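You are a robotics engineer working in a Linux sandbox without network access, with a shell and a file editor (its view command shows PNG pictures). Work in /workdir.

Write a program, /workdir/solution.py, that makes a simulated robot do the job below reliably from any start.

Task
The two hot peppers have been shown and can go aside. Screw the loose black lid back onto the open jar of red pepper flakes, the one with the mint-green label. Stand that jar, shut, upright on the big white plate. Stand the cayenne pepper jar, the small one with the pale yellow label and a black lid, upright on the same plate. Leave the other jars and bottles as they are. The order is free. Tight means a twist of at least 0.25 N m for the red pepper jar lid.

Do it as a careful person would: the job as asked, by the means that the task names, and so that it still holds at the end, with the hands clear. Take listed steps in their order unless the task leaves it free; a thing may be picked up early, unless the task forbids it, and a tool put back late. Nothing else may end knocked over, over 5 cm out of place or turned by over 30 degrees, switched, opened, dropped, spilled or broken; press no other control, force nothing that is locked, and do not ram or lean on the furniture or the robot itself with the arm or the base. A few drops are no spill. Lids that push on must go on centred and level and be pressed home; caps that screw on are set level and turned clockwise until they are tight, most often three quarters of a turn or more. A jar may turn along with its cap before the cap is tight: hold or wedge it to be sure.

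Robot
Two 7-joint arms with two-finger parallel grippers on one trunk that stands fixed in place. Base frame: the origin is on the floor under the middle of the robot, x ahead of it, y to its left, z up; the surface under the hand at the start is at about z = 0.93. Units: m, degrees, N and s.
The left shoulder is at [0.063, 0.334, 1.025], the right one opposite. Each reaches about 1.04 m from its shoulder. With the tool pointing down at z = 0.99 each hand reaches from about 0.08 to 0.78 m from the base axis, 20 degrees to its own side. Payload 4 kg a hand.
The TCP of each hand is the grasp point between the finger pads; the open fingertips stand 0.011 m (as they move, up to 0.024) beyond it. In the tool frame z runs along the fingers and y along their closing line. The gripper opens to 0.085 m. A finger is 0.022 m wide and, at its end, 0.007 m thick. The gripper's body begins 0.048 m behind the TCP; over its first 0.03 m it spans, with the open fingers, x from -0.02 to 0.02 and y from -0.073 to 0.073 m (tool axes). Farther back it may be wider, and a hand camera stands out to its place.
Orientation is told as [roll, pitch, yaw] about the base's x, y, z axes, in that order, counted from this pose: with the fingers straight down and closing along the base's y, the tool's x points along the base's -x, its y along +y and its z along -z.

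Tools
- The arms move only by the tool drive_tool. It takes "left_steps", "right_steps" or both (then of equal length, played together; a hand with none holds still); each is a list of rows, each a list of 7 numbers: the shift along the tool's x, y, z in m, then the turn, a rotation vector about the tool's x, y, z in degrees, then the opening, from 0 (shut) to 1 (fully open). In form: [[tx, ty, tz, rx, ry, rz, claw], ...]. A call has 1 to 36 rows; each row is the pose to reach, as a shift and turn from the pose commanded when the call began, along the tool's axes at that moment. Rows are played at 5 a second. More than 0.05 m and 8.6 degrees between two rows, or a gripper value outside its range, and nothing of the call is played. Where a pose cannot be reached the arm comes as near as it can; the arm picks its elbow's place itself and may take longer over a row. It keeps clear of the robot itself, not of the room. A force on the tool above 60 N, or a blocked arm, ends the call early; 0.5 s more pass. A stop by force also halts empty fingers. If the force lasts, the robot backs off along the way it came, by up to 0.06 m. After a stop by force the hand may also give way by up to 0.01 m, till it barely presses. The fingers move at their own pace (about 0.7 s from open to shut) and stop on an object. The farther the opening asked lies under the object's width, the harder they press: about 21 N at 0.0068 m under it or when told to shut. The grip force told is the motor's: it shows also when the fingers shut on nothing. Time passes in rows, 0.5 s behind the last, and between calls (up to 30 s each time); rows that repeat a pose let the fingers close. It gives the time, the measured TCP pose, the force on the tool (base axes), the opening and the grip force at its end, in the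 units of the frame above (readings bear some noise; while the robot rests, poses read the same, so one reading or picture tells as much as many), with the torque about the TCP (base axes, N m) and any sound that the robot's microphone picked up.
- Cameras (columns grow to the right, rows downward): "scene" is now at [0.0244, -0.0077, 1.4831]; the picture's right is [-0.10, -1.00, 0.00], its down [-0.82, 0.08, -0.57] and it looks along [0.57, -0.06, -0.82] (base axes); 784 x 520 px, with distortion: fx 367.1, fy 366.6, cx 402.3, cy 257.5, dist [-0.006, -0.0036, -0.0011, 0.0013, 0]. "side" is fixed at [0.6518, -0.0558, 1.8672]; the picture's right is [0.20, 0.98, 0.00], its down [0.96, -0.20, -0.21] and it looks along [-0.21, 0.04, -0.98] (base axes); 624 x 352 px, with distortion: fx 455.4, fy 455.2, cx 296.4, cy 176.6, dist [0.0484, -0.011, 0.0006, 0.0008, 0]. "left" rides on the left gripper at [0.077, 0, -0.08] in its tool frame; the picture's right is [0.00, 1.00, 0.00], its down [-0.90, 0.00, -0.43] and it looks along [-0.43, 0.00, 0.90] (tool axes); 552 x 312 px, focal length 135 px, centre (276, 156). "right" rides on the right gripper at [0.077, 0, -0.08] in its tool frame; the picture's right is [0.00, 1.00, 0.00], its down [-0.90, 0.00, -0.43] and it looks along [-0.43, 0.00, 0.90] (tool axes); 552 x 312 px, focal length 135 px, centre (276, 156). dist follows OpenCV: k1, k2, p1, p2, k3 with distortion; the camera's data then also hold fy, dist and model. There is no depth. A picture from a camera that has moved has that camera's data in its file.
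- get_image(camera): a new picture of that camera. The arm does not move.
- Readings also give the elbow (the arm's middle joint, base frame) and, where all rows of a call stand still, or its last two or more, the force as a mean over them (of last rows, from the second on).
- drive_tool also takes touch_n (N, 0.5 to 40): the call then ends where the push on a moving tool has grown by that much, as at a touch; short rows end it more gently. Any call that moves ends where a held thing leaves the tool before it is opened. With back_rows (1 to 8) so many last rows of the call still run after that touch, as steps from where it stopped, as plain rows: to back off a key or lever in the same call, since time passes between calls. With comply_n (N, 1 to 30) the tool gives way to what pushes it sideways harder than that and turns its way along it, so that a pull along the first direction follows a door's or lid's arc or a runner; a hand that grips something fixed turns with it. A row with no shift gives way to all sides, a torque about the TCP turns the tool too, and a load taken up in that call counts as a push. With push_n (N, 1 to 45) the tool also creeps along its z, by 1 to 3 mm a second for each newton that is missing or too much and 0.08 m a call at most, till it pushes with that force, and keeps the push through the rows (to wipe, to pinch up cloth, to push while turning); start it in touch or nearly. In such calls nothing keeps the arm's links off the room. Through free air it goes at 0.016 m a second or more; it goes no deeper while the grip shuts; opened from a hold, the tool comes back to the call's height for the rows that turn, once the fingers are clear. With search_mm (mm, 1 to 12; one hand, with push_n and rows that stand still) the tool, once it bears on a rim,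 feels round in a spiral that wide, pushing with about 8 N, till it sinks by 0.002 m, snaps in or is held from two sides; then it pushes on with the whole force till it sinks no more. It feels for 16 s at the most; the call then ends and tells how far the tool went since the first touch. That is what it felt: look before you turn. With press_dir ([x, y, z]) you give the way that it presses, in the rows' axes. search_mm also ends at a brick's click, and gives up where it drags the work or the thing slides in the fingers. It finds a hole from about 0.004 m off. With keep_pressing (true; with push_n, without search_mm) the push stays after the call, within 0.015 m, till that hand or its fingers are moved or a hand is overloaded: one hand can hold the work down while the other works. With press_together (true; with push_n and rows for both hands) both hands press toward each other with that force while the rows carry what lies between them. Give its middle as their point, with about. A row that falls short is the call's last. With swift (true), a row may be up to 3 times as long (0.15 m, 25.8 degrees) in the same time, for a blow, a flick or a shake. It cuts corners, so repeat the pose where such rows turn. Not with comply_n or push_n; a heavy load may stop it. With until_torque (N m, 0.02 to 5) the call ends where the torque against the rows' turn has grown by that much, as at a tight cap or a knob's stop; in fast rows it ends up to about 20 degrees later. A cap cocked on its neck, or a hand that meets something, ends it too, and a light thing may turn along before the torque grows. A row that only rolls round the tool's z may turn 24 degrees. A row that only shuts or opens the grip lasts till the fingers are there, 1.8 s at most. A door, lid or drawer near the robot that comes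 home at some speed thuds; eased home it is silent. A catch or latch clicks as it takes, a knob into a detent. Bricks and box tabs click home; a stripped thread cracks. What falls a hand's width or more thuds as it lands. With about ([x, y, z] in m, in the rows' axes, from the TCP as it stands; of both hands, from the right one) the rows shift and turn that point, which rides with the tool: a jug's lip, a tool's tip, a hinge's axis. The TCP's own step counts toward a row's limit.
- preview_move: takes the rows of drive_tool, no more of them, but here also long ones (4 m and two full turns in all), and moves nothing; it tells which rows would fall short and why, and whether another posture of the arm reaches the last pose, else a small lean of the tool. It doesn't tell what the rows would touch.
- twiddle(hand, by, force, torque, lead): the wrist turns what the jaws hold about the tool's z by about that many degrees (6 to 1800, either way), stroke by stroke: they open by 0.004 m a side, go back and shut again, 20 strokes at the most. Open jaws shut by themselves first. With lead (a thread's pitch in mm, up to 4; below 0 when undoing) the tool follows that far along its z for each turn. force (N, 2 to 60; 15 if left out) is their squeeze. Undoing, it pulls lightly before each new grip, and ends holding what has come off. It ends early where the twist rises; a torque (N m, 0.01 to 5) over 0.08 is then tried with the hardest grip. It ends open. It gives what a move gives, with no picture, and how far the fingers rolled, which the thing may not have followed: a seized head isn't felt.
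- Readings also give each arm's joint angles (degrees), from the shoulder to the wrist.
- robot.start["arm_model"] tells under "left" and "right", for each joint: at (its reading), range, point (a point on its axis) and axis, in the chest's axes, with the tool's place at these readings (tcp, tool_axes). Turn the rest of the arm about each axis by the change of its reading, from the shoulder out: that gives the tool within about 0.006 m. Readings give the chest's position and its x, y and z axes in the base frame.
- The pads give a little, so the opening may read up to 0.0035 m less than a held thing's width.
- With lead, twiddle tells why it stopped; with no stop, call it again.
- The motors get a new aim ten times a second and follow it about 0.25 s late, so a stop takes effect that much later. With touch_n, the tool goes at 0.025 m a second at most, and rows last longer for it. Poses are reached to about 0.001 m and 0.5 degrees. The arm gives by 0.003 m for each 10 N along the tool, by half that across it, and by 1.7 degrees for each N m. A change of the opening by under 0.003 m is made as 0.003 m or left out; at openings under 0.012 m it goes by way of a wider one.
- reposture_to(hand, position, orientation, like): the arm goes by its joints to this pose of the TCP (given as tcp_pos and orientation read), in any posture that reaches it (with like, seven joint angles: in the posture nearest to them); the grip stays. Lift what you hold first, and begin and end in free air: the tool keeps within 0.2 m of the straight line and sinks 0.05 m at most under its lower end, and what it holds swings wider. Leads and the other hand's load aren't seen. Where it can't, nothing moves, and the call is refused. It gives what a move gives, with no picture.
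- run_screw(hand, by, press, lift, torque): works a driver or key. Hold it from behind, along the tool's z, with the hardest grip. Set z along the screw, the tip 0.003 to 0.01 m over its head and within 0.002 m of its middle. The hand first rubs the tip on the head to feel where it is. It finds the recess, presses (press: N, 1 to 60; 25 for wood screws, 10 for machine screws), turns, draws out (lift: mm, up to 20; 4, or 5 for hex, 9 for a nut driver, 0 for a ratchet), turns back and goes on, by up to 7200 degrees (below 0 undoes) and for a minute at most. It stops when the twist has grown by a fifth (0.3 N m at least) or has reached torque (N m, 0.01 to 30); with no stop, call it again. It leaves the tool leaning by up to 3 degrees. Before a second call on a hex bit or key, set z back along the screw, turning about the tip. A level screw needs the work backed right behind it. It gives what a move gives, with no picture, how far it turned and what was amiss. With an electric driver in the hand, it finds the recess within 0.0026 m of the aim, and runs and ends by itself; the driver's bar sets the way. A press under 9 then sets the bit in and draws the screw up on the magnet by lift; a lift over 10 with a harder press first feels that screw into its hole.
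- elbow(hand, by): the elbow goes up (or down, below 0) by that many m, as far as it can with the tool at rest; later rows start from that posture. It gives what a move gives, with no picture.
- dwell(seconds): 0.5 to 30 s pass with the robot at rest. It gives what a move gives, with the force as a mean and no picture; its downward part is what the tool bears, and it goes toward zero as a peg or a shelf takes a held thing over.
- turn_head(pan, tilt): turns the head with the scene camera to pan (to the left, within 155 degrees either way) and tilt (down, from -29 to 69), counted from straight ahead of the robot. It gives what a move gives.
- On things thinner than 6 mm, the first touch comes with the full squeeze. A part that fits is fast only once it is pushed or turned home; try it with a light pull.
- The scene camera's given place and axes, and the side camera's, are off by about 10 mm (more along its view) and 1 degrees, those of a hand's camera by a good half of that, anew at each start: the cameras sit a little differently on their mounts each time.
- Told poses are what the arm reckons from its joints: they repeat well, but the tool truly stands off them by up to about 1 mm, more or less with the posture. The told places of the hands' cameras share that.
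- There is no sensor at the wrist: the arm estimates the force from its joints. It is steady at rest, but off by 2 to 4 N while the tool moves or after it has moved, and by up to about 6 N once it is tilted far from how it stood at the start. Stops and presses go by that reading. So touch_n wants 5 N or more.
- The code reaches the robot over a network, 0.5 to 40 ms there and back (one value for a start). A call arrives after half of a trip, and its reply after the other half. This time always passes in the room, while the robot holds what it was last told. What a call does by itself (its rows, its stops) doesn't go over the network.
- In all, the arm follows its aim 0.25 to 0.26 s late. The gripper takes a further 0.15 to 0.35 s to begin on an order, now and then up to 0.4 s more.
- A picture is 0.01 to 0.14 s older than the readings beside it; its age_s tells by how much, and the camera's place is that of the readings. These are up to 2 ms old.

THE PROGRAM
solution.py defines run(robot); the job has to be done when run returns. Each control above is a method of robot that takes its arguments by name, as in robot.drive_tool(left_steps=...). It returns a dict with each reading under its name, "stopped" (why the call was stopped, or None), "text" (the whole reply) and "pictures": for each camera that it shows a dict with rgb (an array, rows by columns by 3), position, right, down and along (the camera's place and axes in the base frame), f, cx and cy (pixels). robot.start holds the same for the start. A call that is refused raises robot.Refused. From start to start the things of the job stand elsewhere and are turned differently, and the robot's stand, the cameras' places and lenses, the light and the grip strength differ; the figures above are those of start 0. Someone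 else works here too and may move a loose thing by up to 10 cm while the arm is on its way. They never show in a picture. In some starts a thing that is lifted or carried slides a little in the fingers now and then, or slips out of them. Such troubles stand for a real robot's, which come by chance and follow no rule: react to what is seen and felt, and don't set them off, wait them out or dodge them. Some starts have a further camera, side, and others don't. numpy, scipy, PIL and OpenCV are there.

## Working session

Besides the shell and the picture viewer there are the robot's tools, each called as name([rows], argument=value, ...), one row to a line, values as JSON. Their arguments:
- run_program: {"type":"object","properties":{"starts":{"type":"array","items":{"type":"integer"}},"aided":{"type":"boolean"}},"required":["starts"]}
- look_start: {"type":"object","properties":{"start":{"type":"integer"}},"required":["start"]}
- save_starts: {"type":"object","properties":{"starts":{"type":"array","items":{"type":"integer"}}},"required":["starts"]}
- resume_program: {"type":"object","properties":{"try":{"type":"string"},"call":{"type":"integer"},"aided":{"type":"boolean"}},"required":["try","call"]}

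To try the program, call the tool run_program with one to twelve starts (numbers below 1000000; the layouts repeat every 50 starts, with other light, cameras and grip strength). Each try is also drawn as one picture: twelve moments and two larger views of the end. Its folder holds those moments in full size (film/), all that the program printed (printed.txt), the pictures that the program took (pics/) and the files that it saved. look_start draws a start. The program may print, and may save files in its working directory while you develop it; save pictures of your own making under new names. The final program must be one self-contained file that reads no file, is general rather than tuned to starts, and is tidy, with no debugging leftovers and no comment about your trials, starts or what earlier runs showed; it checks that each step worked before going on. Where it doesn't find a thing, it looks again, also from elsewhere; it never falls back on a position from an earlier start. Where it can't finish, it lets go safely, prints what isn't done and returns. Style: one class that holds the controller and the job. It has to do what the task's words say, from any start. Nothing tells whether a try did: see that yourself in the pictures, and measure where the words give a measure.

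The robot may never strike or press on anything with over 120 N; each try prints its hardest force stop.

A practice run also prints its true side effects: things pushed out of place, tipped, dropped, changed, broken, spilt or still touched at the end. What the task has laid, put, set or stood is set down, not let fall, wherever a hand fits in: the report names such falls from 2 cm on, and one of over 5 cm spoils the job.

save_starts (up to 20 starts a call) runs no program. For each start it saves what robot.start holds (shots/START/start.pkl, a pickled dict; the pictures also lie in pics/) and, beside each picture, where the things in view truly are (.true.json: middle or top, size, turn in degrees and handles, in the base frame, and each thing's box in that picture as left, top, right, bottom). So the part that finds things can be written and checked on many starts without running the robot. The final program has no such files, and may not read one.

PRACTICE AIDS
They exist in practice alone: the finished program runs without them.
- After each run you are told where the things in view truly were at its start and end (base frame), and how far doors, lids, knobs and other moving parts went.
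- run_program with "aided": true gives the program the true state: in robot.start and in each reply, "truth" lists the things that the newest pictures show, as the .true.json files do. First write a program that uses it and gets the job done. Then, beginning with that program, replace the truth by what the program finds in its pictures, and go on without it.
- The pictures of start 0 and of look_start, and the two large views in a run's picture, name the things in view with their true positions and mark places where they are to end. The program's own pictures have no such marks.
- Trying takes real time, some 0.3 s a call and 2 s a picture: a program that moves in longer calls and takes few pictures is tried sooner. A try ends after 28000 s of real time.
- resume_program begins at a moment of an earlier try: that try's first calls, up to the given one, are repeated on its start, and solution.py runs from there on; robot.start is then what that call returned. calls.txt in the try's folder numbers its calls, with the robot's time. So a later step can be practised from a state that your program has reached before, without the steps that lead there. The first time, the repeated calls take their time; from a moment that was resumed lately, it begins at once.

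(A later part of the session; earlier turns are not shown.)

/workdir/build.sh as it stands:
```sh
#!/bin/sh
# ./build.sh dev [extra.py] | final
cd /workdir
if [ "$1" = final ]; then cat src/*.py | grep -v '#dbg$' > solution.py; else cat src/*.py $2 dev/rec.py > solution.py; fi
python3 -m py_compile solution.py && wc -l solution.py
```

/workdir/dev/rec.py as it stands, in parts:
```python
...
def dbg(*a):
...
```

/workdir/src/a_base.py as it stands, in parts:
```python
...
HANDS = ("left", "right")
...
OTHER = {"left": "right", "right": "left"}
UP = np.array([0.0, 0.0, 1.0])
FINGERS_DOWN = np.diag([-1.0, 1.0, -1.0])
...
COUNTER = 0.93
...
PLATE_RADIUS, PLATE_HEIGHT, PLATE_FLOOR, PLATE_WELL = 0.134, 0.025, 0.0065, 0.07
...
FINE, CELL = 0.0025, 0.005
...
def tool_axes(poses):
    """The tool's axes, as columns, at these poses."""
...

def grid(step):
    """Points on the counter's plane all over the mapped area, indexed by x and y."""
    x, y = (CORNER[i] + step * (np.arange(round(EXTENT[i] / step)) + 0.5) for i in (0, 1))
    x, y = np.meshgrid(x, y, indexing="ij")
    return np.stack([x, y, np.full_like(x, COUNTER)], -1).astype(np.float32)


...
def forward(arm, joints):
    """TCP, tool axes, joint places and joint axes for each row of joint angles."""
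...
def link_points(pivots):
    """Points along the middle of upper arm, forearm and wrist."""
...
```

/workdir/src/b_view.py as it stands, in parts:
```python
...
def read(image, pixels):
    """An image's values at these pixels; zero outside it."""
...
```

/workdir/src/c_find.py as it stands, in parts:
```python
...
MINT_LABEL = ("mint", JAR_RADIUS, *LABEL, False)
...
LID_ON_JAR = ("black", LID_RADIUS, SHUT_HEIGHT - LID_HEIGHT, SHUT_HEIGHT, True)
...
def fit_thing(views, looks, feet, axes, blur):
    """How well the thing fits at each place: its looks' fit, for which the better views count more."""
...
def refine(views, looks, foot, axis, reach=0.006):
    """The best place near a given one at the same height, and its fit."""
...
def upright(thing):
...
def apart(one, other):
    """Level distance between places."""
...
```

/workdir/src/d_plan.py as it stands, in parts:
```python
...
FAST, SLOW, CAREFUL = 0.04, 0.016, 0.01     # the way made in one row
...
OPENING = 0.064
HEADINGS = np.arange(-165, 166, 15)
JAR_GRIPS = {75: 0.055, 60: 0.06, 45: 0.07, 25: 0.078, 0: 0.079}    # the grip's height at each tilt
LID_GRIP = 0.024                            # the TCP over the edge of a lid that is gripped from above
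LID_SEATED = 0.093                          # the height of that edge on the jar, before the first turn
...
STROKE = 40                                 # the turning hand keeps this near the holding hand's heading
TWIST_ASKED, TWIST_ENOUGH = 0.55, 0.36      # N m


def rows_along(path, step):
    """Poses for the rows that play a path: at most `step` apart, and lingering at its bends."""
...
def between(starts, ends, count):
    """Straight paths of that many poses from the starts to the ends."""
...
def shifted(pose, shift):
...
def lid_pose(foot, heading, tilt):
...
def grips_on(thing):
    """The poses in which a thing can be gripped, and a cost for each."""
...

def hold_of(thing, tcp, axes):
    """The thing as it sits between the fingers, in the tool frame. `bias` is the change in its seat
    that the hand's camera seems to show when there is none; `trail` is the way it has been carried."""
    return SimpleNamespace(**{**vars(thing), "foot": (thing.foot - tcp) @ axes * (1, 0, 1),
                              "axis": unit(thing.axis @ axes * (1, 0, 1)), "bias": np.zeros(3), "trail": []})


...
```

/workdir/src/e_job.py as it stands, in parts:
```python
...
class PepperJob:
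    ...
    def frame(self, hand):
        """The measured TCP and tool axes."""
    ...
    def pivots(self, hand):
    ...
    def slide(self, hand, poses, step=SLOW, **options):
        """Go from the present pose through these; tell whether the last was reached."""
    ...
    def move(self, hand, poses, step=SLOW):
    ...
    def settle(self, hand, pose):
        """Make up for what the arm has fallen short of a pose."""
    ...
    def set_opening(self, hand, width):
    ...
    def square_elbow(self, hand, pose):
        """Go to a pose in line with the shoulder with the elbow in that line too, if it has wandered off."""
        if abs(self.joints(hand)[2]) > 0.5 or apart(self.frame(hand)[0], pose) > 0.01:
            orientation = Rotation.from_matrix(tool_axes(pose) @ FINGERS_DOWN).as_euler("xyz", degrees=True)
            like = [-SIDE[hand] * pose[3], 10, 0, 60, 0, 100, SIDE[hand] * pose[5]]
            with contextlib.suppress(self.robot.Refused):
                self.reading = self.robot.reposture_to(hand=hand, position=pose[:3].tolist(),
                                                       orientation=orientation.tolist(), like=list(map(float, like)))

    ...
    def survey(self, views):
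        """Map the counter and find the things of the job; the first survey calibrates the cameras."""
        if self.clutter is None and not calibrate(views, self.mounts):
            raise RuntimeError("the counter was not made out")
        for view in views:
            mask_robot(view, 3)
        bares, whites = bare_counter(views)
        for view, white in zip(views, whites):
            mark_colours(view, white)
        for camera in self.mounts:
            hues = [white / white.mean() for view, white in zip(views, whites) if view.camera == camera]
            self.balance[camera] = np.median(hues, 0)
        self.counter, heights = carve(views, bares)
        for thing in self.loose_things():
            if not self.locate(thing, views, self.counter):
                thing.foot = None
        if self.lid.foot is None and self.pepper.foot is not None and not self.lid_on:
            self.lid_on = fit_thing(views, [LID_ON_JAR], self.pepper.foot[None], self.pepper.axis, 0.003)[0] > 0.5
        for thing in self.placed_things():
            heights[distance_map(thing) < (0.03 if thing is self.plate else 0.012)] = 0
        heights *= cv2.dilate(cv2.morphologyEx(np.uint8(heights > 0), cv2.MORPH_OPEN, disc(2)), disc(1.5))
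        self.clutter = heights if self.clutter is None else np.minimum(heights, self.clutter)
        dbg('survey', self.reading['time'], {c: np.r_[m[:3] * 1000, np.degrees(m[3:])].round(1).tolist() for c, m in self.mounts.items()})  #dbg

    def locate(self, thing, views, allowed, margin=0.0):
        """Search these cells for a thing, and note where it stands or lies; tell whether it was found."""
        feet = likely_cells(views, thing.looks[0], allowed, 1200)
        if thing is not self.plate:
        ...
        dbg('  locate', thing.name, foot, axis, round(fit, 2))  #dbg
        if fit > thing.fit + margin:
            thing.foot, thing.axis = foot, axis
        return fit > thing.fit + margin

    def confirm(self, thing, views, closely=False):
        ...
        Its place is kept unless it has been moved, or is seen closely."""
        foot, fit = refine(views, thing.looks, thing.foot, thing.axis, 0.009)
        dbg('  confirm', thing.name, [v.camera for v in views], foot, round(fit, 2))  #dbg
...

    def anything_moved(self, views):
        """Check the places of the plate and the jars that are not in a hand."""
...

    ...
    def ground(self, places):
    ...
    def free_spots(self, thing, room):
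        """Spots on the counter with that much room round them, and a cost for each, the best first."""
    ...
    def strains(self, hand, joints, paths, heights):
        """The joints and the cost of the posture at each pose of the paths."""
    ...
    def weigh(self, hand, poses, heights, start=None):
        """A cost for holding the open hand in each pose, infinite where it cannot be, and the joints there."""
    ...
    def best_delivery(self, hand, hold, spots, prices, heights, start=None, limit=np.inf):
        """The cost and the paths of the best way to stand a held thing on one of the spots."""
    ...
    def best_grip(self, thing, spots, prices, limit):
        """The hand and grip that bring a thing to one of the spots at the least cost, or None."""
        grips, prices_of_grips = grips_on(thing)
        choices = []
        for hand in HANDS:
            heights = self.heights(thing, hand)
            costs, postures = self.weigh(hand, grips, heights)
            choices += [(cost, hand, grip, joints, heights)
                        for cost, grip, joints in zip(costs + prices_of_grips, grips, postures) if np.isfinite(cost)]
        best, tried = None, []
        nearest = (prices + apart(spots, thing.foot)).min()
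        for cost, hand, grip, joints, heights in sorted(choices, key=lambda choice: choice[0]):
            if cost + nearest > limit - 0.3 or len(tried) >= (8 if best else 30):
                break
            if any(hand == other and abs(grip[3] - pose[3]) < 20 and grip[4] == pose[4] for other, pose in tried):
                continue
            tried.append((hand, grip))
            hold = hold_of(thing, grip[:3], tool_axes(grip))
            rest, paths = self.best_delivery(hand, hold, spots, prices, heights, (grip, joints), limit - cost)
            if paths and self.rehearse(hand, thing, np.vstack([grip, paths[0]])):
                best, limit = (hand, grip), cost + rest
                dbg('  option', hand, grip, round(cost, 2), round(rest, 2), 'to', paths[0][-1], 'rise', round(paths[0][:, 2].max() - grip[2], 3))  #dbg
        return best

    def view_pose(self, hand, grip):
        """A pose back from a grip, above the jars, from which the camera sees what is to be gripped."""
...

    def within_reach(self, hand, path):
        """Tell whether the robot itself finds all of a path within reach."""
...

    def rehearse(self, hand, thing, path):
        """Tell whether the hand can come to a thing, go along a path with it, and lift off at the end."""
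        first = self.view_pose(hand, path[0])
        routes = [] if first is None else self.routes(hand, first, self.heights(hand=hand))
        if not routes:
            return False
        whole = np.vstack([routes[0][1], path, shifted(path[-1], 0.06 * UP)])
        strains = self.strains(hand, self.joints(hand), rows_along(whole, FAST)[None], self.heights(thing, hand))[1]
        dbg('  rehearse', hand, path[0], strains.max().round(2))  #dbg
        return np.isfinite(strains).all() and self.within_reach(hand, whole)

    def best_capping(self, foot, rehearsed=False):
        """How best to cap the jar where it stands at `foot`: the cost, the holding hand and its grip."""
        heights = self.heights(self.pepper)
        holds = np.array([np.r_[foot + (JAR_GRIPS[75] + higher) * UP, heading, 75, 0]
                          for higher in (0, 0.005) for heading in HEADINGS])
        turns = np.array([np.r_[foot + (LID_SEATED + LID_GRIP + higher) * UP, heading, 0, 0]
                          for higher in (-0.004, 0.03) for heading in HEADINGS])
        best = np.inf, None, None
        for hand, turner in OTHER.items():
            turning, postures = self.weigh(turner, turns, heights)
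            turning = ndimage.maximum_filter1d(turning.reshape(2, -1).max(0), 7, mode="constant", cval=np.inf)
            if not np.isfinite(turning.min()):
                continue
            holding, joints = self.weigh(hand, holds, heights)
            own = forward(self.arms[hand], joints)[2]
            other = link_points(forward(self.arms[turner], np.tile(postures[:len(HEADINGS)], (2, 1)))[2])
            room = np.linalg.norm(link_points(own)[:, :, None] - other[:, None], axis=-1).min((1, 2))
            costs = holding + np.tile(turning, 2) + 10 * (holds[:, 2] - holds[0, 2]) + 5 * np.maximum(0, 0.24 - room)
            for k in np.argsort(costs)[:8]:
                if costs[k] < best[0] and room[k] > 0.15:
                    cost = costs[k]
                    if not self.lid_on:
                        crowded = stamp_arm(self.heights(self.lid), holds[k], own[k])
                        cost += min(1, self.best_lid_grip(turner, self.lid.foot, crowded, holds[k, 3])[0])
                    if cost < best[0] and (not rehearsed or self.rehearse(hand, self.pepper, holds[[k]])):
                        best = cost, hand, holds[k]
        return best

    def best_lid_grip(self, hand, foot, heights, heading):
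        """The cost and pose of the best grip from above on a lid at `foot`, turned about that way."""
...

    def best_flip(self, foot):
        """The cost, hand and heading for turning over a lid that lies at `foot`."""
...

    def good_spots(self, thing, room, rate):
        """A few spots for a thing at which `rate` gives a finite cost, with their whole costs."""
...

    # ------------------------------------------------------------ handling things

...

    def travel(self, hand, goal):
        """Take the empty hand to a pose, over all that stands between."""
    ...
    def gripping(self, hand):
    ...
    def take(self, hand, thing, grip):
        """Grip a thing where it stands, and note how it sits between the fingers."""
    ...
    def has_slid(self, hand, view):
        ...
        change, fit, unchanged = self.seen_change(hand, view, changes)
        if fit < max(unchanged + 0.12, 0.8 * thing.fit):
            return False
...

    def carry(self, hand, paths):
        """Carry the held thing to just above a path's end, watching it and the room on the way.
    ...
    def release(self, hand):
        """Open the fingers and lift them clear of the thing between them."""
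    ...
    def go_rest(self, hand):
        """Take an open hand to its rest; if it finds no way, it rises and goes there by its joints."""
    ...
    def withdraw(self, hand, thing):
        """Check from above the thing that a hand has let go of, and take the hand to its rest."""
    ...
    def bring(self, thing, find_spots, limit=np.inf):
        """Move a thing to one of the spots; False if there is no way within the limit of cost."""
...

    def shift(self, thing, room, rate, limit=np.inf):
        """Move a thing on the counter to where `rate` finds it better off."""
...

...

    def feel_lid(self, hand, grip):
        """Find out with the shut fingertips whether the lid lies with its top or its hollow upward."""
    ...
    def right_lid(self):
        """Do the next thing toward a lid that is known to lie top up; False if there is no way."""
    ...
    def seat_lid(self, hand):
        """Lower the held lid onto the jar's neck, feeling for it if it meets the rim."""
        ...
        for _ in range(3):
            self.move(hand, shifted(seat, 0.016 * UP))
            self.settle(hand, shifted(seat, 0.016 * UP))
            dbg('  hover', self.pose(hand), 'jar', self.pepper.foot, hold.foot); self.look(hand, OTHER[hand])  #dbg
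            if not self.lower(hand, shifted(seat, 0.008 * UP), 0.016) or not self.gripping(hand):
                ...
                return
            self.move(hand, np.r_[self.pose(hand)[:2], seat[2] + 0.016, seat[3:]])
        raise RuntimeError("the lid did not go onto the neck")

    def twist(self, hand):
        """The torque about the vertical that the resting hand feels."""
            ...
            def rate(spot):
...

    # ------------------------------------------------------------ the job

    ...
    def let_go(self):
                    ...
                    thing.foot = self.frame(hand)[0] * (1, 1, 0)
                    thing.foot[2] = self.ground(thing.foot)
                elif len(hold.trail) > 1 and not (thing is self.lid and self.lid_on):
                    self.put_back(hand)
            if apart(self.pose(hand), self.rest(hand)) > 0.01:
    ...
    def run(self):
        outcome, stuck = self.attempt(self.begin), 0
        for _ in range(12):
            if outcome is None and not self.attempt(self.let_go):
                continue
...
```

```bash
cd /workdir && cp -r src /tmp/src_017 && python3 - <<'E'
import re
def sub(path, old, new):
    s=open(path).read()
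    assert s.count(old)==1,(s.count(old),old[:80])
    open(path,'w').write(s.replace(old,new))
def between_(path,a,b,new):
    s=open(path).read()
    i=s.index(a);j=s.index(b,i)
    open(path,'w').write(s[:i]+new+s[j:])
A,D,E='src/a_base.py','src/d_plan.py','src/e_job.py'
sub(A,'''def grid(step):''','''def orientation(pose):
    """A pose's orientation as the robot tells it."""
    return Rotation.from_matrix(tool_axes(pose) @ FINGERS_DOWN).as_euler("xyz", degrees=True).tolist()


def grid(step):''')
sub(D,'''TWIST_ASKED, TWIST_ENOUGH = 0.55, 0.36      # N m
''','''HOVER = 0.022                               # how high above that the lid is brought
TWIST_FELT, TWIST_ENOUGH, TWIST_ASKED = 0.12, 0.36, 0.5     # N m


@contextlib.contextmanager
def supposing(record, **values):
    """For planning: give some fields of a record other values for a while."""
    before = {name: getattr(record, name) for name in values}
    vars(record).update(values)
    try:
        yield
    finally:
        vars(record).update(before)
''')
sub(D,'''def hold_of(thing, tcp, axes):''','''def distinct(poses, costs):
    """Indices of the poses of finite cost, the cheapest first, without those much like a cheaper one."""
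    chosen = []
    for k in np.argsort(costs)[:np.isfinite(costs).sum()]:
        if not any(abs(poses[k, 3] - poses[j, 3]) < 20 and poses[k, 4] == poses[j, 4] for j in chosen):
            chosen.append(k)
    return chosen


def turning_path(foot, heading):
    """The turning hand's poses at a jar that stands at `foot`: above it, down on it, and through a stroke."""
    return np.array([np.r_[foot + (LID_SEATED + LID_GRIP + higher) * UP, heading + turn, 0, 0]
                     for higher, turn in ((HOVER, 0), (0, 0), (0, -STROKE), (0, STROKE))])


def hold_of(thing, tcp, axes):''')
sub(E,'''            orientation = Rotation.from_matrix(tool_axes(pose) @ FINGERS_DOWN).as_euler("xyz", degrees=True)
''','')
sub(E,'orientation=orientation.tolist(), like','orientation=orientation(pose), like')
sub(E,'if not self.locate(thing, views, self.counter):','if not self.locate(thing, views, self.counter, thing.fit):')
sub(E,'def locate(self, thing, views, allowed, margin=0.0):','def locate(self, thing, views, allowed, needed):')
sub(E,'''"""Search these cells for a thing, and note where it stands or lies; tell whether it was found."""''','''"""Search these cells for a thing; if it shows with the needed fit, note where it stands or lies."""''')
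sub(E,'''        if fit > thing.fit + margin:
            thing.foot, thing.axis = foot, axis
        return fit > thing.fit + margin
''','''        if fit > needed:
            thing.foot, thing.axis = foot, axis
        return fit > needed
''')
between_(E,'''        foot, fit = refine(views, thing.looks, thing.foot, thing.axis, 0.009)''','    def anything_moved','''        unmoved = fit_thing(views, thing.looks, thing.foot[None], thing.axis, 0.003)[0]
        foot, fit = refine(views, thing.looks, thing.foot, thing.axis, 0.009)
        dbg('  confirm', thing.name, [v.camera for v in views], foot, round(fit, 2), round(unmoved, 2))  #dbg
        steady = apart(foot, thing.foot) < 0.006
        if not (steady and fit > thing.fit):
            nearby = self.counter & (apart(grid(CELL), thing.foot) < 0.15)
            if self.locate(thing, views, nearby, max(thing.fit + 0.12, unmoved + 0.25, fit - 0.05)):
                return True
        seen = fit > (0.8 * thing.fit if steady else thing.fit + 0.1)
        if seen and closely:
            thing.foot = foot
        return seen

''')
between_(E,'''        grips, prices_of_grips = grips_on(thing)''','    def view_pose','''        grips, prices_of_grips = grips_on(thing)
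        choices = []
        for hand in HANDS:
            heights = self.heights(thing, hand)
            costs, postures = self.weigh(hand, grips, heights)
            costs += prices_of_grips
            choices += [(costs[k], hand, grips[k], postures[k], heights) for k in distinct(grips, costs)]
        best = None
        nearest = (prices + apart(spots, thing.foot)).min()
        for count, (cost, hand, grip, joints, heights) in enumerate(sorted(choices, key=lambda choice: choice[0])):
            if cost + nearest > limit - 0.3 or count >= (8 if best else 30):
                break
            hold = hold_of(thing, grip[:3], tool_axes(grip))
            rest, paths = self.best_delivery(hand, hold, spots, prices, heights, (grip, joints), limit - cost)
            if paths and self.rehearse(hand, thing, np.vstack([grip, paths[0]])):
                best, limit = (hand, grip), cost + rest
                dbg('  option', hand, grip, round(cost, 2), round(rest, 2), 'to', paths[0][-1], 'rise', round(paths[0][:, 2].max() - grip[2], 3))  #dbg
        return best

''')
between_(E,'    def rehearse(','    def best_flip','''    def rehearse(self, hand, thing, path):
        """Check that the hand can come to a thing, go along a path with it, and lift off at the end.
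        If so, give the readings that the robot would have at the end of the path."""
        first = self.view_pose(hand, path[0])
        routes = [] if first is None else self.routes(hand, first, self.heights(hand=hand))
        if not routes:
            return None
        whole = np.vstack([routes[0][1], path, shifted(path[-1], 0.06 * UP)])
        rows = rows_along(whole[:-1], FAST)
        (joints,), strains = self.strains(hand, self.joints(hand), np.r_[rows, between(*whole[-2:], 3)[0]][None],
                                          self.heights(thing, hand))
        dbg('  rehearse', hand, path[0], strains.max().round(2))  #dbg
        if not (np.isfinite(strains).all() and self.within_reach(hand, whole)):
            return None
        return {**self.reading, hand + "_tcp_pos": path[-1, :3], hand + "_orientation": orientation(path[-1]),
                hand + "_joint angles": np.degrees(joints[len(rows)])}

    def holding_grips(self, foot):
        """Grips that hold a jar at `foot` while the other hand turns its lid: rough cost, hand and pose."""
        heights = self.heights(self.pepper)
        holds = np.array([np.r_[foot + (JAR_GRIPS[75] + higher) * UP, heading, 75, 0]
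                          for higher in (0, 0.005) for heading in HEADINGS])
        turns = np.array([np.r_[foot + (LID_SEATED + LID_GRIP + higher) * UP, heading, 0, 0]
                          for higher in (-0.004, HOVER + 0.01) for heading in HEADINGS])
        choices = []
        for hand, turner in OTHER.items():
            turning, postures = self.weigh(turner, turns, heights)
            turning = ndimage.maximum_filter1d(turning.reshape(2, -1).max(0), 7, mode="constant", cval=np.inf)
            if np.isfinite(turning.min()):
                holding, joints = self.weigh(hand, holds, heights)
                own = link_points(forward(self.arms[hand], joints)[2])
                other = link_points(forward(self.arms[turner], np.tile(postures[:len(HEADINGS)], (2, 1)))[2])
                room = np.linalg.norm(own[:, :, None] - other[:, None], axis=-1).min((1, 2))
                costs = holding + np.tile(turning, 2) + 10 * (holds[:, 2] - holds[0, 2])
                costs += np.where(room > 0.15, 5 * np.maximum(0, 0.24 - room), np.inf)
                choices += [(costs[k], hand, holds[k]) for k in distinct(holds, costs)]
        return sorted(choices, key=lambda choice: choice[0])

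    def best_capping(self, foot):
        """The best rehearsed way to cap the jar at `foot`. It costs more if the lid must be shifted first."""
        best = SimpleNamespace(cost=np.inf)
        with supposing(self.pepper, foot=foot, axis=UP):
            for cost, holder, grip in self.holding_grips(foot)[:8]:
                reading = cost < best.cost - 0.25 and self.rehearse(holder, self.pepper, grip[None])
                if not reading:
                    continue
                with supposing(self, reading=reading):
                    fetching = np.inf if self.lid_on else self.best_fetch(OTHER[holder], grip[3])[0]
                    lid_ready = self.lid_on or fetching < np.inf
                    if fetching == np.inf and self.rehearse(OTHER[holder], None, turning_path(foot, grip[3])):
                        fetching = 0 if self.lid_on else 1
                dbg('  capping at', foot, holder, grip[3], round(cost, 2), round(fetching, 2))  #dbg
                if cost + fetching < best.cost:
                    best = SimpleNamespace(cost=cost + fetching, holder=holder, grip=grip, reading=reading,
                                           lid_ready=lid_ready)
        return best

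    def lid_grips(self, hand, foot, heading):
        """Grips from above on a lid at `foot`, best turned that way: cost, pose and joints."""
        grips = np.array([lid_pose(foot, way, 0) for way in HEADINGS])
        costs, postures = self.weigh(hand, grips, self.heights(self.lid, hand))
        costs += 0.002 * np.abs(HEADINGS - heading)
        return [(costs[k], grips[k], postures[k]) for k in distinct(grips, costs)]

    def best_fetch(self, hand, heading):
        """The cost and pose of the best grip that brings the lid onto the held jar and turns it there."""
        turning = turning_path(self.pepper.foot, heading)
        for cost, grip, joints in self.lid_grips(hand, self.lid.foot, heading)[:4]:
            hold = hold_of(self.lid, grip[:3], tool_axes(grip))
            routes = self.routes(hand, turning[0], self.heights(self.lid, hand), hold, (grip, joints))
            if routes and self.rehearse(hand, self.lid, np.vstack([routes[0][1], turning])):
                return cost, grip
        return np.inf, None

''')
between_(E,'    def good_spots(','    # ------------------------------------------------------------ handling things','''    def good_spots(self, thing, room, rate, check):
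        """A few other spots for a thing, with their costs: `rate` gives a rough cost, and `check` a sure one."""
        spots, prices = self.free_spots(thing, room)
        reach = np.min([apart(spots, arm.pivots[1]) for arm in self.arms.values()], 0)
        usable = (reach < 0.64) & (apart(spots, thing.foot) > 0.03 * upright(thing))
        likely, tried = [], 0
        for spot, price in zip(spots[usable], prices[usable]):
            if len(likely) < 10 and tried < 80 and all(apart(spot, other) > 0.04 for _, _, other in likely):
                rating, tried = rate(spot), tried + 1
                if np.isfinite(rating):
                    likely.append((price + rating, price - 2 * apart(spot, thing.foot), spot))
        good = []
        for rough, price, spot in sorted(likely, key=lambda entry: entry[0]):
            if sum(cost < rough + 0.3 for cost, _ in good) < 3:
                good.append((price + check(spot), spot))
        good = [entry for entry in good if np.isfinite(entry[0])]
        return np.array([spot for _, spot in good]), np.array([cost for cost, _ in good])

''')
between_(E,'    def shift(','    def feel_lid','''    def shift(self, thing, room, rate, check=None, limit=np.inf):
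        """Move a thing on the counter to where it is found better off."""
        spots = self.good_spots(thing, room, rate, check or rate)
        dbg('shift', self.reading['time'], thing.name, np.c_[spots[0][:, :2], spots[1]].round(2).tolist() if len(spots[0]) else None)  #dbg
        return self.bring(thing, lambda: spots, limit)

    # ------------------------------------------------------------ the lid

    def best_probe(self, foot):
        """The cost, pose and hand for reaching from above to a lid that lies at `foot`."""
        choices = [(cost, grip, hand) for hand in HANDS for cost, grip, _ in self.lid_grips(hand, foot, 0)]
        return min(choices, key=lambda choice: choice[0], default=(np.inf, None, None))

''')
between_(E,'    def twist(','    # ------------------------------------------------------------ the job','''    def stroke(self, hand, end, snug):
        """Turn the gripped lid clockwise as far as a heading or till it is tight, by small steps once it is snug.
        Give the twist that it bears then. The holding hand, being at rest, feels the twist best."""
        def felt():
            return self.reading[OTHER[hand] + "_wrist_torque"][2]

        idle = felt()
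        for _ in range(45):
            pose, twist = self.pose(hand), idle - felt()
            dbg('   creep', pose, round(twist, 2), self.reading[hand + '_wrist_torque'][2], self.reading[hand + '_contact_force'][2])  #dbg
            if pose[3] < end + 1 or twist > TWIST_ASKED:
                break
            if snug or twist > TWIST_FELT:
                self.move(hand, pose - (0, 0, 0, 2, 0, 0))
            else:
                self.slide(hand, np.r_[pose[:3], max(end, pose[3] - 10), 0, 0], push_n=5)
        return idle - felt()

    def screw(self, hand, heading):
        """Turn the seated lid, stroke by stroke, till it is tight."""
        tcp, axes = self.frame(hand)
        middle = tcp + axes @ self.held[hand][1].foot
        twist = 0
        for count in range(1, 11):
            if self.stroke(hand, heading - STROKE, twist > TWIST_FELT) > TWIST_ENOUGH and not self.lid_on:
                self.move(hand, np.r_[self.pose(hand)[:3], heading + 10, 0, 0])
                raise RuntimeError("the lid sits askew on the neck")
            self.lid_on = True
            loaded = self.reading[OTHER[hand] + "_wrist_torque"][2]
            self.set_opening(hand, OPENING)
            twist = self.reading[OTHER[hand] + "_wrist_torque"][2] - loaded
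            dbg('  stroke', self.reading['time'], self.pose(hand), round(twist, 2))  #dbg
            if twist > TWIST_ENOUGH:
                return
            height = self.pepper.foot[2] + LID_SEATED + LID_GRIP - 0.001 * min(3, count)
            again = np.r_[middle[:2], height, heading + STROKE, 0, 0]
            self.move(hand, again, FAST)
            self.settle(hand, again)
            self.set_opening(hand, 0)
            if not self.gripping(hand):
                break
        self.lid_on = False
        raise RuntimeError("the lid does not get tight")

    def cap(self, holder, grip):
        """Hold the jar with one hand while the other fetches the lid and screws it on."""
        hand, heading = OTHER[holder], grip[3]
        self.take(holder, self.pepper, grip)
        hover, over = turning_path(self.pepper.foot, heading)[:2]
        if self.lid_on:
            self.set_opening(hand, OPENING)
            self.travel(hand, shifted(hover, 0.02 * UP))
            self.move(hand, over)
            self.set_opening(hand, 0)
            self.lid.foot = self.pepper.foot + LID_SEATED * UP
            self.held[hand] = self.lid, hold_of(self.lid, *self.frame(hand))
        else:
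            grip = self.best_fetch(hand, heading)[1]
            if grip is None:
                raise RuntimeError(f"the {hand} hand finds no way to the lid")
            self.take(hand, self.lid, grip)
            routes = self.routes(hand, hover, self.heights(self.lid, hand), self.held[hand][1])
            if self.carry(hand, [path for _, path in routes]) is None:
                raise RuntimeError("the lid has shifted in the fingers")
            self.seat_lid(hand)
        self.screw(hand, heading)
        self.tight = True
        self.pepper.looks = [MINT_LABEL, LID_ON_JAR]
        self.release(hand)
        self.go_rest(hand)
        self.release(holder)
        self.withdraw(holder, self.pepper)
        return True

    def shut_jar(self, limit):
        """Do the next thing toward shutting the jar; False if there is no way within the limit of cost."""
        def rate_jar(spot):
            return min((cost for cost, _, _ in self.holding_grips(spot)), default=np.inf)

        def rate_lid(spot):
            with supposing(self, reading=plan.reading):
                grips = self.lid_grips(OTHER[plan.holder], spot, plan.grip[3])
            return grips[0][0] + apart(spot, self.pepper.foot) if grips else np.inf

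        def check_lid(spot):
            with supposing(self, reading=plan.reading), supposing(self.lid, foot=spot):
                return self.best_fetch(OTHER[plan.holder], plan.grip[3])[0]

        if self.pepper.foot is None or self.lid.foot is None and not self.lid_on:
            return False
        if not self.lid_on and not self.lid_up:
            return self.right_lid()
        standing = upright(self.pepper) and self.pepper.foot[2] < COUNTER + PLATE_FLOOR + 0.002
        plan = self.best_capping(self.pepper.foot) if standing else SimpleNamespace(cost=np.inf)
        dbg('capping', self.reading['time'], round(plan.cost, 2), vars(plan).get('holder'), vars(plan).get('grip'))  #dbg
        if plan.cost > 0.9 and self.shift(self.pepper, 0.05, rate_jar, lambda spot: self.best_capping(spot).cost,
                                          min(limit, plan.cost - 0.1)):
            return True
        if plan.cost == np.inf:
            return False
        return self.cap(plan.holder, plan.grip) if plan.lid_ready else self.shift(self.lid, 0.05, rate_lid, check_lid)

''')
sub(E,'''            self.move(hand, shifted(seat, 0.016 * UP))
            self.settle(hand, shifted(seat, 0.016 * UP))
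''','''            self.move(hand, shifted(seat, HOVER * UP))
            self.settle(hand, shifted(seat, HOVER * UP))
''')
sub(E,"self.move(hand, np.r_[self.pose(hand)[:2], seat[2] + 0.016, seat[3:]])","self.move(hand, np.r_[self.pose(hand)[:2], seat[2] + HOVER, seat[3:]])")
sub(E,"if fit < max(unchanged + 0.12, 0.8 * thing.fit):","if fit < (max(unchanged + 0.3, thing.fit) if thing is self.lid else max(unchanged + 0.12, 0.8 * thing.fit)):")
sub(E,'''                    thing.foot[2] = self.ground(thing.foot)
''','''                    thing.foot[2] = self.ground(thing.foot)
                    self.lid_up = None if thing is self.lid else self.lid_up
''')
sub(E,"for _ in range(12):\n            if outcome is None","for _ in range(30):\n            if outcome is None")
E
./build.sh dev; cat dev/t9.py; cat dev/fake.py | head -60
```

```text
1675 solution.py
import sys;sys.path.insert(0,'dev')
from load import *
g=src();g['dbg']=print

for run in sys.argv[1:]:
    print('=====',run)
    t=time.time();J,V=survey(g,'011_start'+run)
    J.reading=dict(J.reading,time=0);J.clutter=np.full((200,300),1,np.float32)
    J.survey(V);print('survey',time.time()-t)
    # put hands at rest
    for h in ('left','right'):
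        p=J.rest(h);q=g['follow'](J.arms[h],J.joints(h),np.pad(g['between'](J.pose(h),p,30),((0,0),(0,2),(0,0)),'edge'))[0][0,-1]
        from scipy.spatial.transform import Rotation
        J.reading=dict(J.reading);J.reading[h+'_tcp_pos']=p[:3];J.reading[h+'_joint angles']=np.degrees(q)
        J.reading[h+'_orientation']=Rotation.from_matrix(g['tool_axes'](p)@g['FINGERS_DOWN']).as_euler('xyz',degrees=True)
        print(h,np.degrees(q),J.pose(h),p)
    if J.pepper.foot is not None:
        t=time.time();c=J.best_capping(J.pepper.foot);print('capping',c,time.time()-t)
        if c[0]>.9:
            t=time.time();sp=J.good_spots(J.pepper,0.05,lambda s:J.best_capping(s)[0]);print(np.c_[sp[0],sp[1]] if len(sp[0]) else None,time.time()-t)
            if len(sp[0]):t=time.time();print('grip',J.best_grip(J.pepper,*sp,np.inf),time.time()-t)
    for jar in (J.cayenne,J.pepper):
        if jar.foot is not None:
            t=time.time();print('serve',jar.name,J.best_grip(jar,*J.plate_spots(jar),np.inf),time.time()-t)
import numpy as np
from scipy.spatial.transform import Rotation
class Fake:
    """kinematic stand-in"""
    class Refused(Exception): pass
    def __init__(s,g,start):
        s.g=g;s.start=start;s.r=dict(start,stopped=None,text='');s.log=[]
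        s.arms={h:g['make_arm'](start['arm_model'][h],np.array(start['chest position'])) for h in ('left','right')}
    def put(s,h,q):
        t,R,_,_=s.g['forward'](s.arms[h],q[None]);s.r=dict(s.r)
        s.r[h+'_joint angles']=np.degrees(q);s.r[h+'_tcp_pos']=t[0];s.r[h+'_orientation']=Rotation.from_matrix(R[0]@s.g['FINGERS_DOWN']).as_euler('xyz',degrees=True)
    def ik(s,h,q,p,R,null=None):
        for _ in range(12):
            t,T,P,A=(x[0] for x in s.g['forward'](s.arms[h],q[None]))
            e=np.r_[p-t,.3*Rotation.from_matrix(R@T.T).as_rotvec()];Jm=np.c_[np.cross(A,t-P),.3*A].T
            q=np.clip(q+Jm.T@np.linalg.solve(Jm@Jm.T+1e-4*np.eye(6),e),*s.arms[h].limits.T)
        return q,np.linalg.norm(e)
    def frame(s,h): return np.array(s.r[h+'_tcp_pos']),Rotation.from_euler('xyz',s.r[h+'_orientation'],degrees=True).as_matrix()@s.g['FINGERS_DOWN']
    def reposture_to(s,hand,position,orientation,like):
        q,e=s.ik(hand,np.radians(like),np.array(position),Rotation.from_euler('xyz',orientation,degrees=True).as_matrix()@s.g['FINGERS_DOWN'])
        q0=np.radians(s.r[hand+'_joint angles']);t=s.g['forward'](s.arms[hand],np.linspace(q0,q,20))[0]
        print('   rep',hand,np.degrees(q0).round(),np.degrees(q).round(),t[:,2].min().round(3),np.abs(t[:,:2]-t[0,:2]).max().round(3))
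        s.put(hand,q);return s.r
    def drive_tool(s,**k):
        for h in ('left','right'):
            if h+'_steps' in k:
                p,R=s.frame(h);q=np.radians(s.r[h+'_joint angles']);last=np.zeros(7)
                for row in np.array(k[h+'_steps']):
                    assert np.linalg.norm(row[:3]-last[:3])<.05 and np.degrees((Rotation.from_rotvec(row[3:6],degrees=True)*Rotation.from_rotvec(last[3:6],degrees=True).inv()).magnitude())<8.6,(row,last)
                    last=row
                    q,e=s.ik(h,q,p+R@row[:3],R@Rotation.from_rotvec(row[3:6],degrees=True).as_matrix())
                    if e>.004: print('   short',h,p+R@row[:3],np.degrees(q).round());s.put(h,q);return dict(s.r,text='out of reach')
                    s.log.append((h,e,np.degrees(np.minimum(q-s.arms[h].limits[:,0],s.arms[h].limits[:,1]-q)),p+R@row[:3]))
                s.put(h,q)
        return s.r
```

run_program(starts=[104,113,209,218], aided=true)

```text
start 104: the program ran to its end; ended at 350 s after 307 calls; force stops 0; side effects: none; picture: runs/018_start104/film.png
truly, at the start (base frame, m): red pepper jar middle [0.666, -0.019, 0.982], turned 64.0 degrees; dinner plate middle [0.417, -0.254, 0.942], turned 13.0 degrees; cayenne pepper jar middle [0.61, 0.26, 0.982], turned 136.0 degrees; red pepper jar lid middle [0.55, 0.13, 0.938], turned -90.0 degrees; cayenne pepper jar lid middle [0.61, 0.26, 1.029], turned 136.0 degrees; seasoned salt jar cap middle [0.657, -0.165, 0.998], turned -88.0 degrees; seasoned salt jar middle [0.657, -0.165, 0.965], turned -88.0 degrees; dijon mustard bottle cap middle [0.728, -0.166, 1.045], turned -89.0 degrees; stone ground mustard bottle cap middle [0.726, -0.24, 1.086], turned -92.0 degrees; cajun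 seasoning jar lid middle [0.728, -0.101, 1.027], turned -90.0 degrees; dijon mustard bottle middle [0.728, -0.166, 0.991], turned -89.0 degrees; stone ground mustard bottle middle [0.726, -0.24, 1.011], turned -92.0 degrees; cajun seasoning jar middle [0.728, -0.101, 0.98], turned -90.0 degrees; white wine vinegar bottle cap middle [0.791, 0.059, 1.188], turned -85.0 degrees; butter block middle [0.751, 0.209, 0.986], turned -91.0 degrees; balsamic vinegar bottle cap middle [0.786, -0.005, 1.187], turned -93.0 degrees
truly, at the end (base frame, m): red pepper jar middle [0.398, -0.289, 0.988], turned 70.0 degrees; dinner plate middle [0.417, -0.254, 0.942], turned 13.0 degrees; cayenne pepper jar middle [0.415, -0.222, 0.988], turned 70.0 degrees; red pepper jar lid middle [0.398, -0.289, 1.035], turned -21.0 degrees
truly, parts that move: grinder head turns from 0 (shut) to 360 (open) degrees: -0 at the start, -0 to -0 on the way, -0 at the end

start 113: the program ran to its end; ended at 317 s after 285 calls; force stops 0; side effects: none; picture: runs/018_start113/film.png
truly, at the start (base frame, m): red pepper jar middle [0.654, -0.005, 0.982], turned -34.0 degrees; dinner plate middle [0.348, 0.064, 0.942], turned 88.0 degrees; cayenne pepper jar middle [0.585, 0.293, 0.982], turned 163.0 degrees; cayenne pepper jar lid middle [0.585, 0.293, 1.029], turned 163.0 degrees; seasoned salt jar cap middle [0.657, -0.165, 0.998], turned -88.0 degrees; red pepper jar lid middle [0.55, 0.13, 0.938], turned -90.0 degrees; seasoned salt jar middle [0.657, -0.165, 0.965], turned -88.0 degrees; cajun seasoning jar lid middle [0.728, -0.101, 1.027], turned -90.0 degrees; dijon mustard bottle cap middle [0.728, -0.166, 1.045], turned -89.0 degrees; stone ground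 mustard bottle cap middle [0.726, -0.24, 1.086], turned -92.0 degrees; cajun seasoning jar middle [0.728, -0.101, 0.98], turned -90.0 degrees; dijon mustard bottle middle [0.728, -0.166, 0.991], turned -89.0 degrees; stone ground mustard bottle middle [0.726, -0.24, 1.011], turned -92.0 degrees; balsamic vinegar bottle cap middle [0.786, -0.005, 1.187], turned -93.0 degrees; balsamic vinegar bottle middle [0.786, -0.005, 1.062], turned -93.0 degrees
truly, at the end (base frame, m): red pepper jar middle [0.347, 0.027, 0.988], turned -33.0 degrees; dinner plate middle [0.348, 0.064, 0.942], turned 88.0 degrees; cayenne pepper jar middle [0.365, 0.099, 0.988], turned 148.0 degrees
truly, parts that move: grinder head turns from 0 (shut) to 360 (open) degrees: -0 at the start, -0 to -0 on the way, -0 at the end

start 209: the program ran to its end; ended at 581 s after 475 calls; force stops 0; side effects: none; picture: runs/018_start209/film.png
truly, at the start (base frame, m): red pepper jar middle [0.322, 0.037, 0.982], turned 110.0 degrees; dinner plate middle [0.862, 0.11, 0.942], turned -7.0 degrees; cayenne pepper jar middle [0.538, 0.076, 0.982], turned 148.0 degrees; avocado oil bottle cap middle [0.372, -0.144, 1.196], turned 87.0 degrees; tallow jar lid middle [0.453, -0.086, 1.045], turned 103.0 degrees; white wine vinegar bottle cap middle [0.459, -0.009, 1.188], turned 95.0 degrees; oregano jar lid middle [0.428, 0.167, 1.027], turned 104.0 degrees; pepper grinder cap middle [0.392, 0.216, 1.037], turned 90.0 degrees; balsamic vinegar bottle cap middle [0.464, 0.054, 1.187], turned 87.0 degrees; avocado oil bottle middle [0.372, -0.144, 1.067], turned 87.0 degrees; grinder head middle [0.392, 0.216, 1.022], turned to -0.0 degrees (shut 0.0, open 360.0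); dijon mustard bottle cap middle [0.522, 0.215, 1.045], turned 91.0 degrees; cajun seasoning jar lid middle [0.522, 0.15, 1.027], turned 90.0 degrees; sea salt canister lid middle [0.312, -0.041, 1.136], turned 93.0 degrees; balsamic vinegar bottle middle [0.464, 0.054, 1.062], turned 87.0 degrees; white wine vinegar bottle middle [0.459, -0.009, 1.062], turned 95.0 degrees
truly, at the end (base frame, m): red pepper jar middle [0.627, 0.103, 0.982], turned 111.0 degrees; dinner plate middle [0.862, 0.11, 0.942], turned -7.0 degrees; cayenne pepper jar middle [0.538, 0.076, 0.982], turned 148.0 degrees; curry powder jar lid middle [0.515, 0.354, 1.036], turned 88.0 degrees; turmeric jar lid middle [0.412, 0.321, 1.042], turned 58.0 degrees; stone ground mustard bottle cap middle [0.523, 0.29, 1.086], turned 88.0 degrees; curry powder jar middle [0.515, 0.354, 0.985], turned 88.0 degrees; olive oil bottle cap middle [0.322, -0.211, 1.189], turned 92.0 degrees; turmeric jar middle [0.412, 0.321, 0.988], turned 58.0 degrees; garlic powder jar lid middle [0.337, 0.26, 1.032], turned 86.0 degrees; stone ground mustard bottle middle [0.523, 0.29, 1.011], turned 88.0 degrees
truly, parts that move: grinder head turns from 0 (shut) to 360 (open) degrees: -0 at the start, -0 to -0 on the way, -0 at the end
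Trouble: the red pepper jar is not where it was
Trouble: the red pepper jar is not where it was
Not done: screwing the lid onto the red pepper jar
Not done: standing the red pepper jar on the plate
Not done: standing the cayenne jar on the plate

start 218: the program ran to its end; ended at 275 s after 301 calls; force stops 0; side effects: none; picture: runs/018_start218/film.png
truly, at the start (base frame, m): red pepper jar middle [0.953, 0.029, 0.982], turned 126.0 degrees; dinner plate middle [0.452, -0.196, 0.942], turned 46.0 degrees; cayenne pepper jar middle [0.752, 0.178, 0.982], turned 178.0 degrees; red pepper jar lid middle [0.6, 0.18, 0.938], turned -90.0 degrees; cayenne pepper jar lid middle [0.752, 0.178, 1.029], turned 178.0 degrees; seasoned salt jar cap middle [0.707, -0.115, 0.998], turned -88.0 degrees; butter block middle [0.801, 0.259, 0.986], turned -91.0 degrees; seasoned salt jar middle [0.707, -0.115, 0.965], turned -88.0 degrees; butter block middle [0.799, 0.258, 0.949], turned -89.0 degrees; white wine vinegar bottle cap middle [0.841, 0.109, 1.188], turned -85.0 degrees; stone ground mustard bottle cap middle [0.776, -0.19, 1.086], turned -92.0 degrees; tallow jar lid middle [0.847, 0.186, 1.045], turned -77.0 degrees; dijon mustard bottle cap middle [0.778, -0.116, 1.045], turned -89.0 degrees
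truly, at the end (base frame, m): red pepper jar middle [0.953, 0.029, 0.982], turned 126.0 degrees; dinner plate middle [0.452, -0.196, 0.942], turned 46.0 degrees; cayenne pepper jar middle [0.417, -0.217, 0.988], turned -161.0 degrees
truly, parts that move: grinder head turns from 0 (shut) to 360 (open) degrees: -0 at the start, -0 to -0 on the way, -0 at the end
Not done: screwing the lid onto the red pepper jar
Not done: standing the red pepper jar on the plate
```

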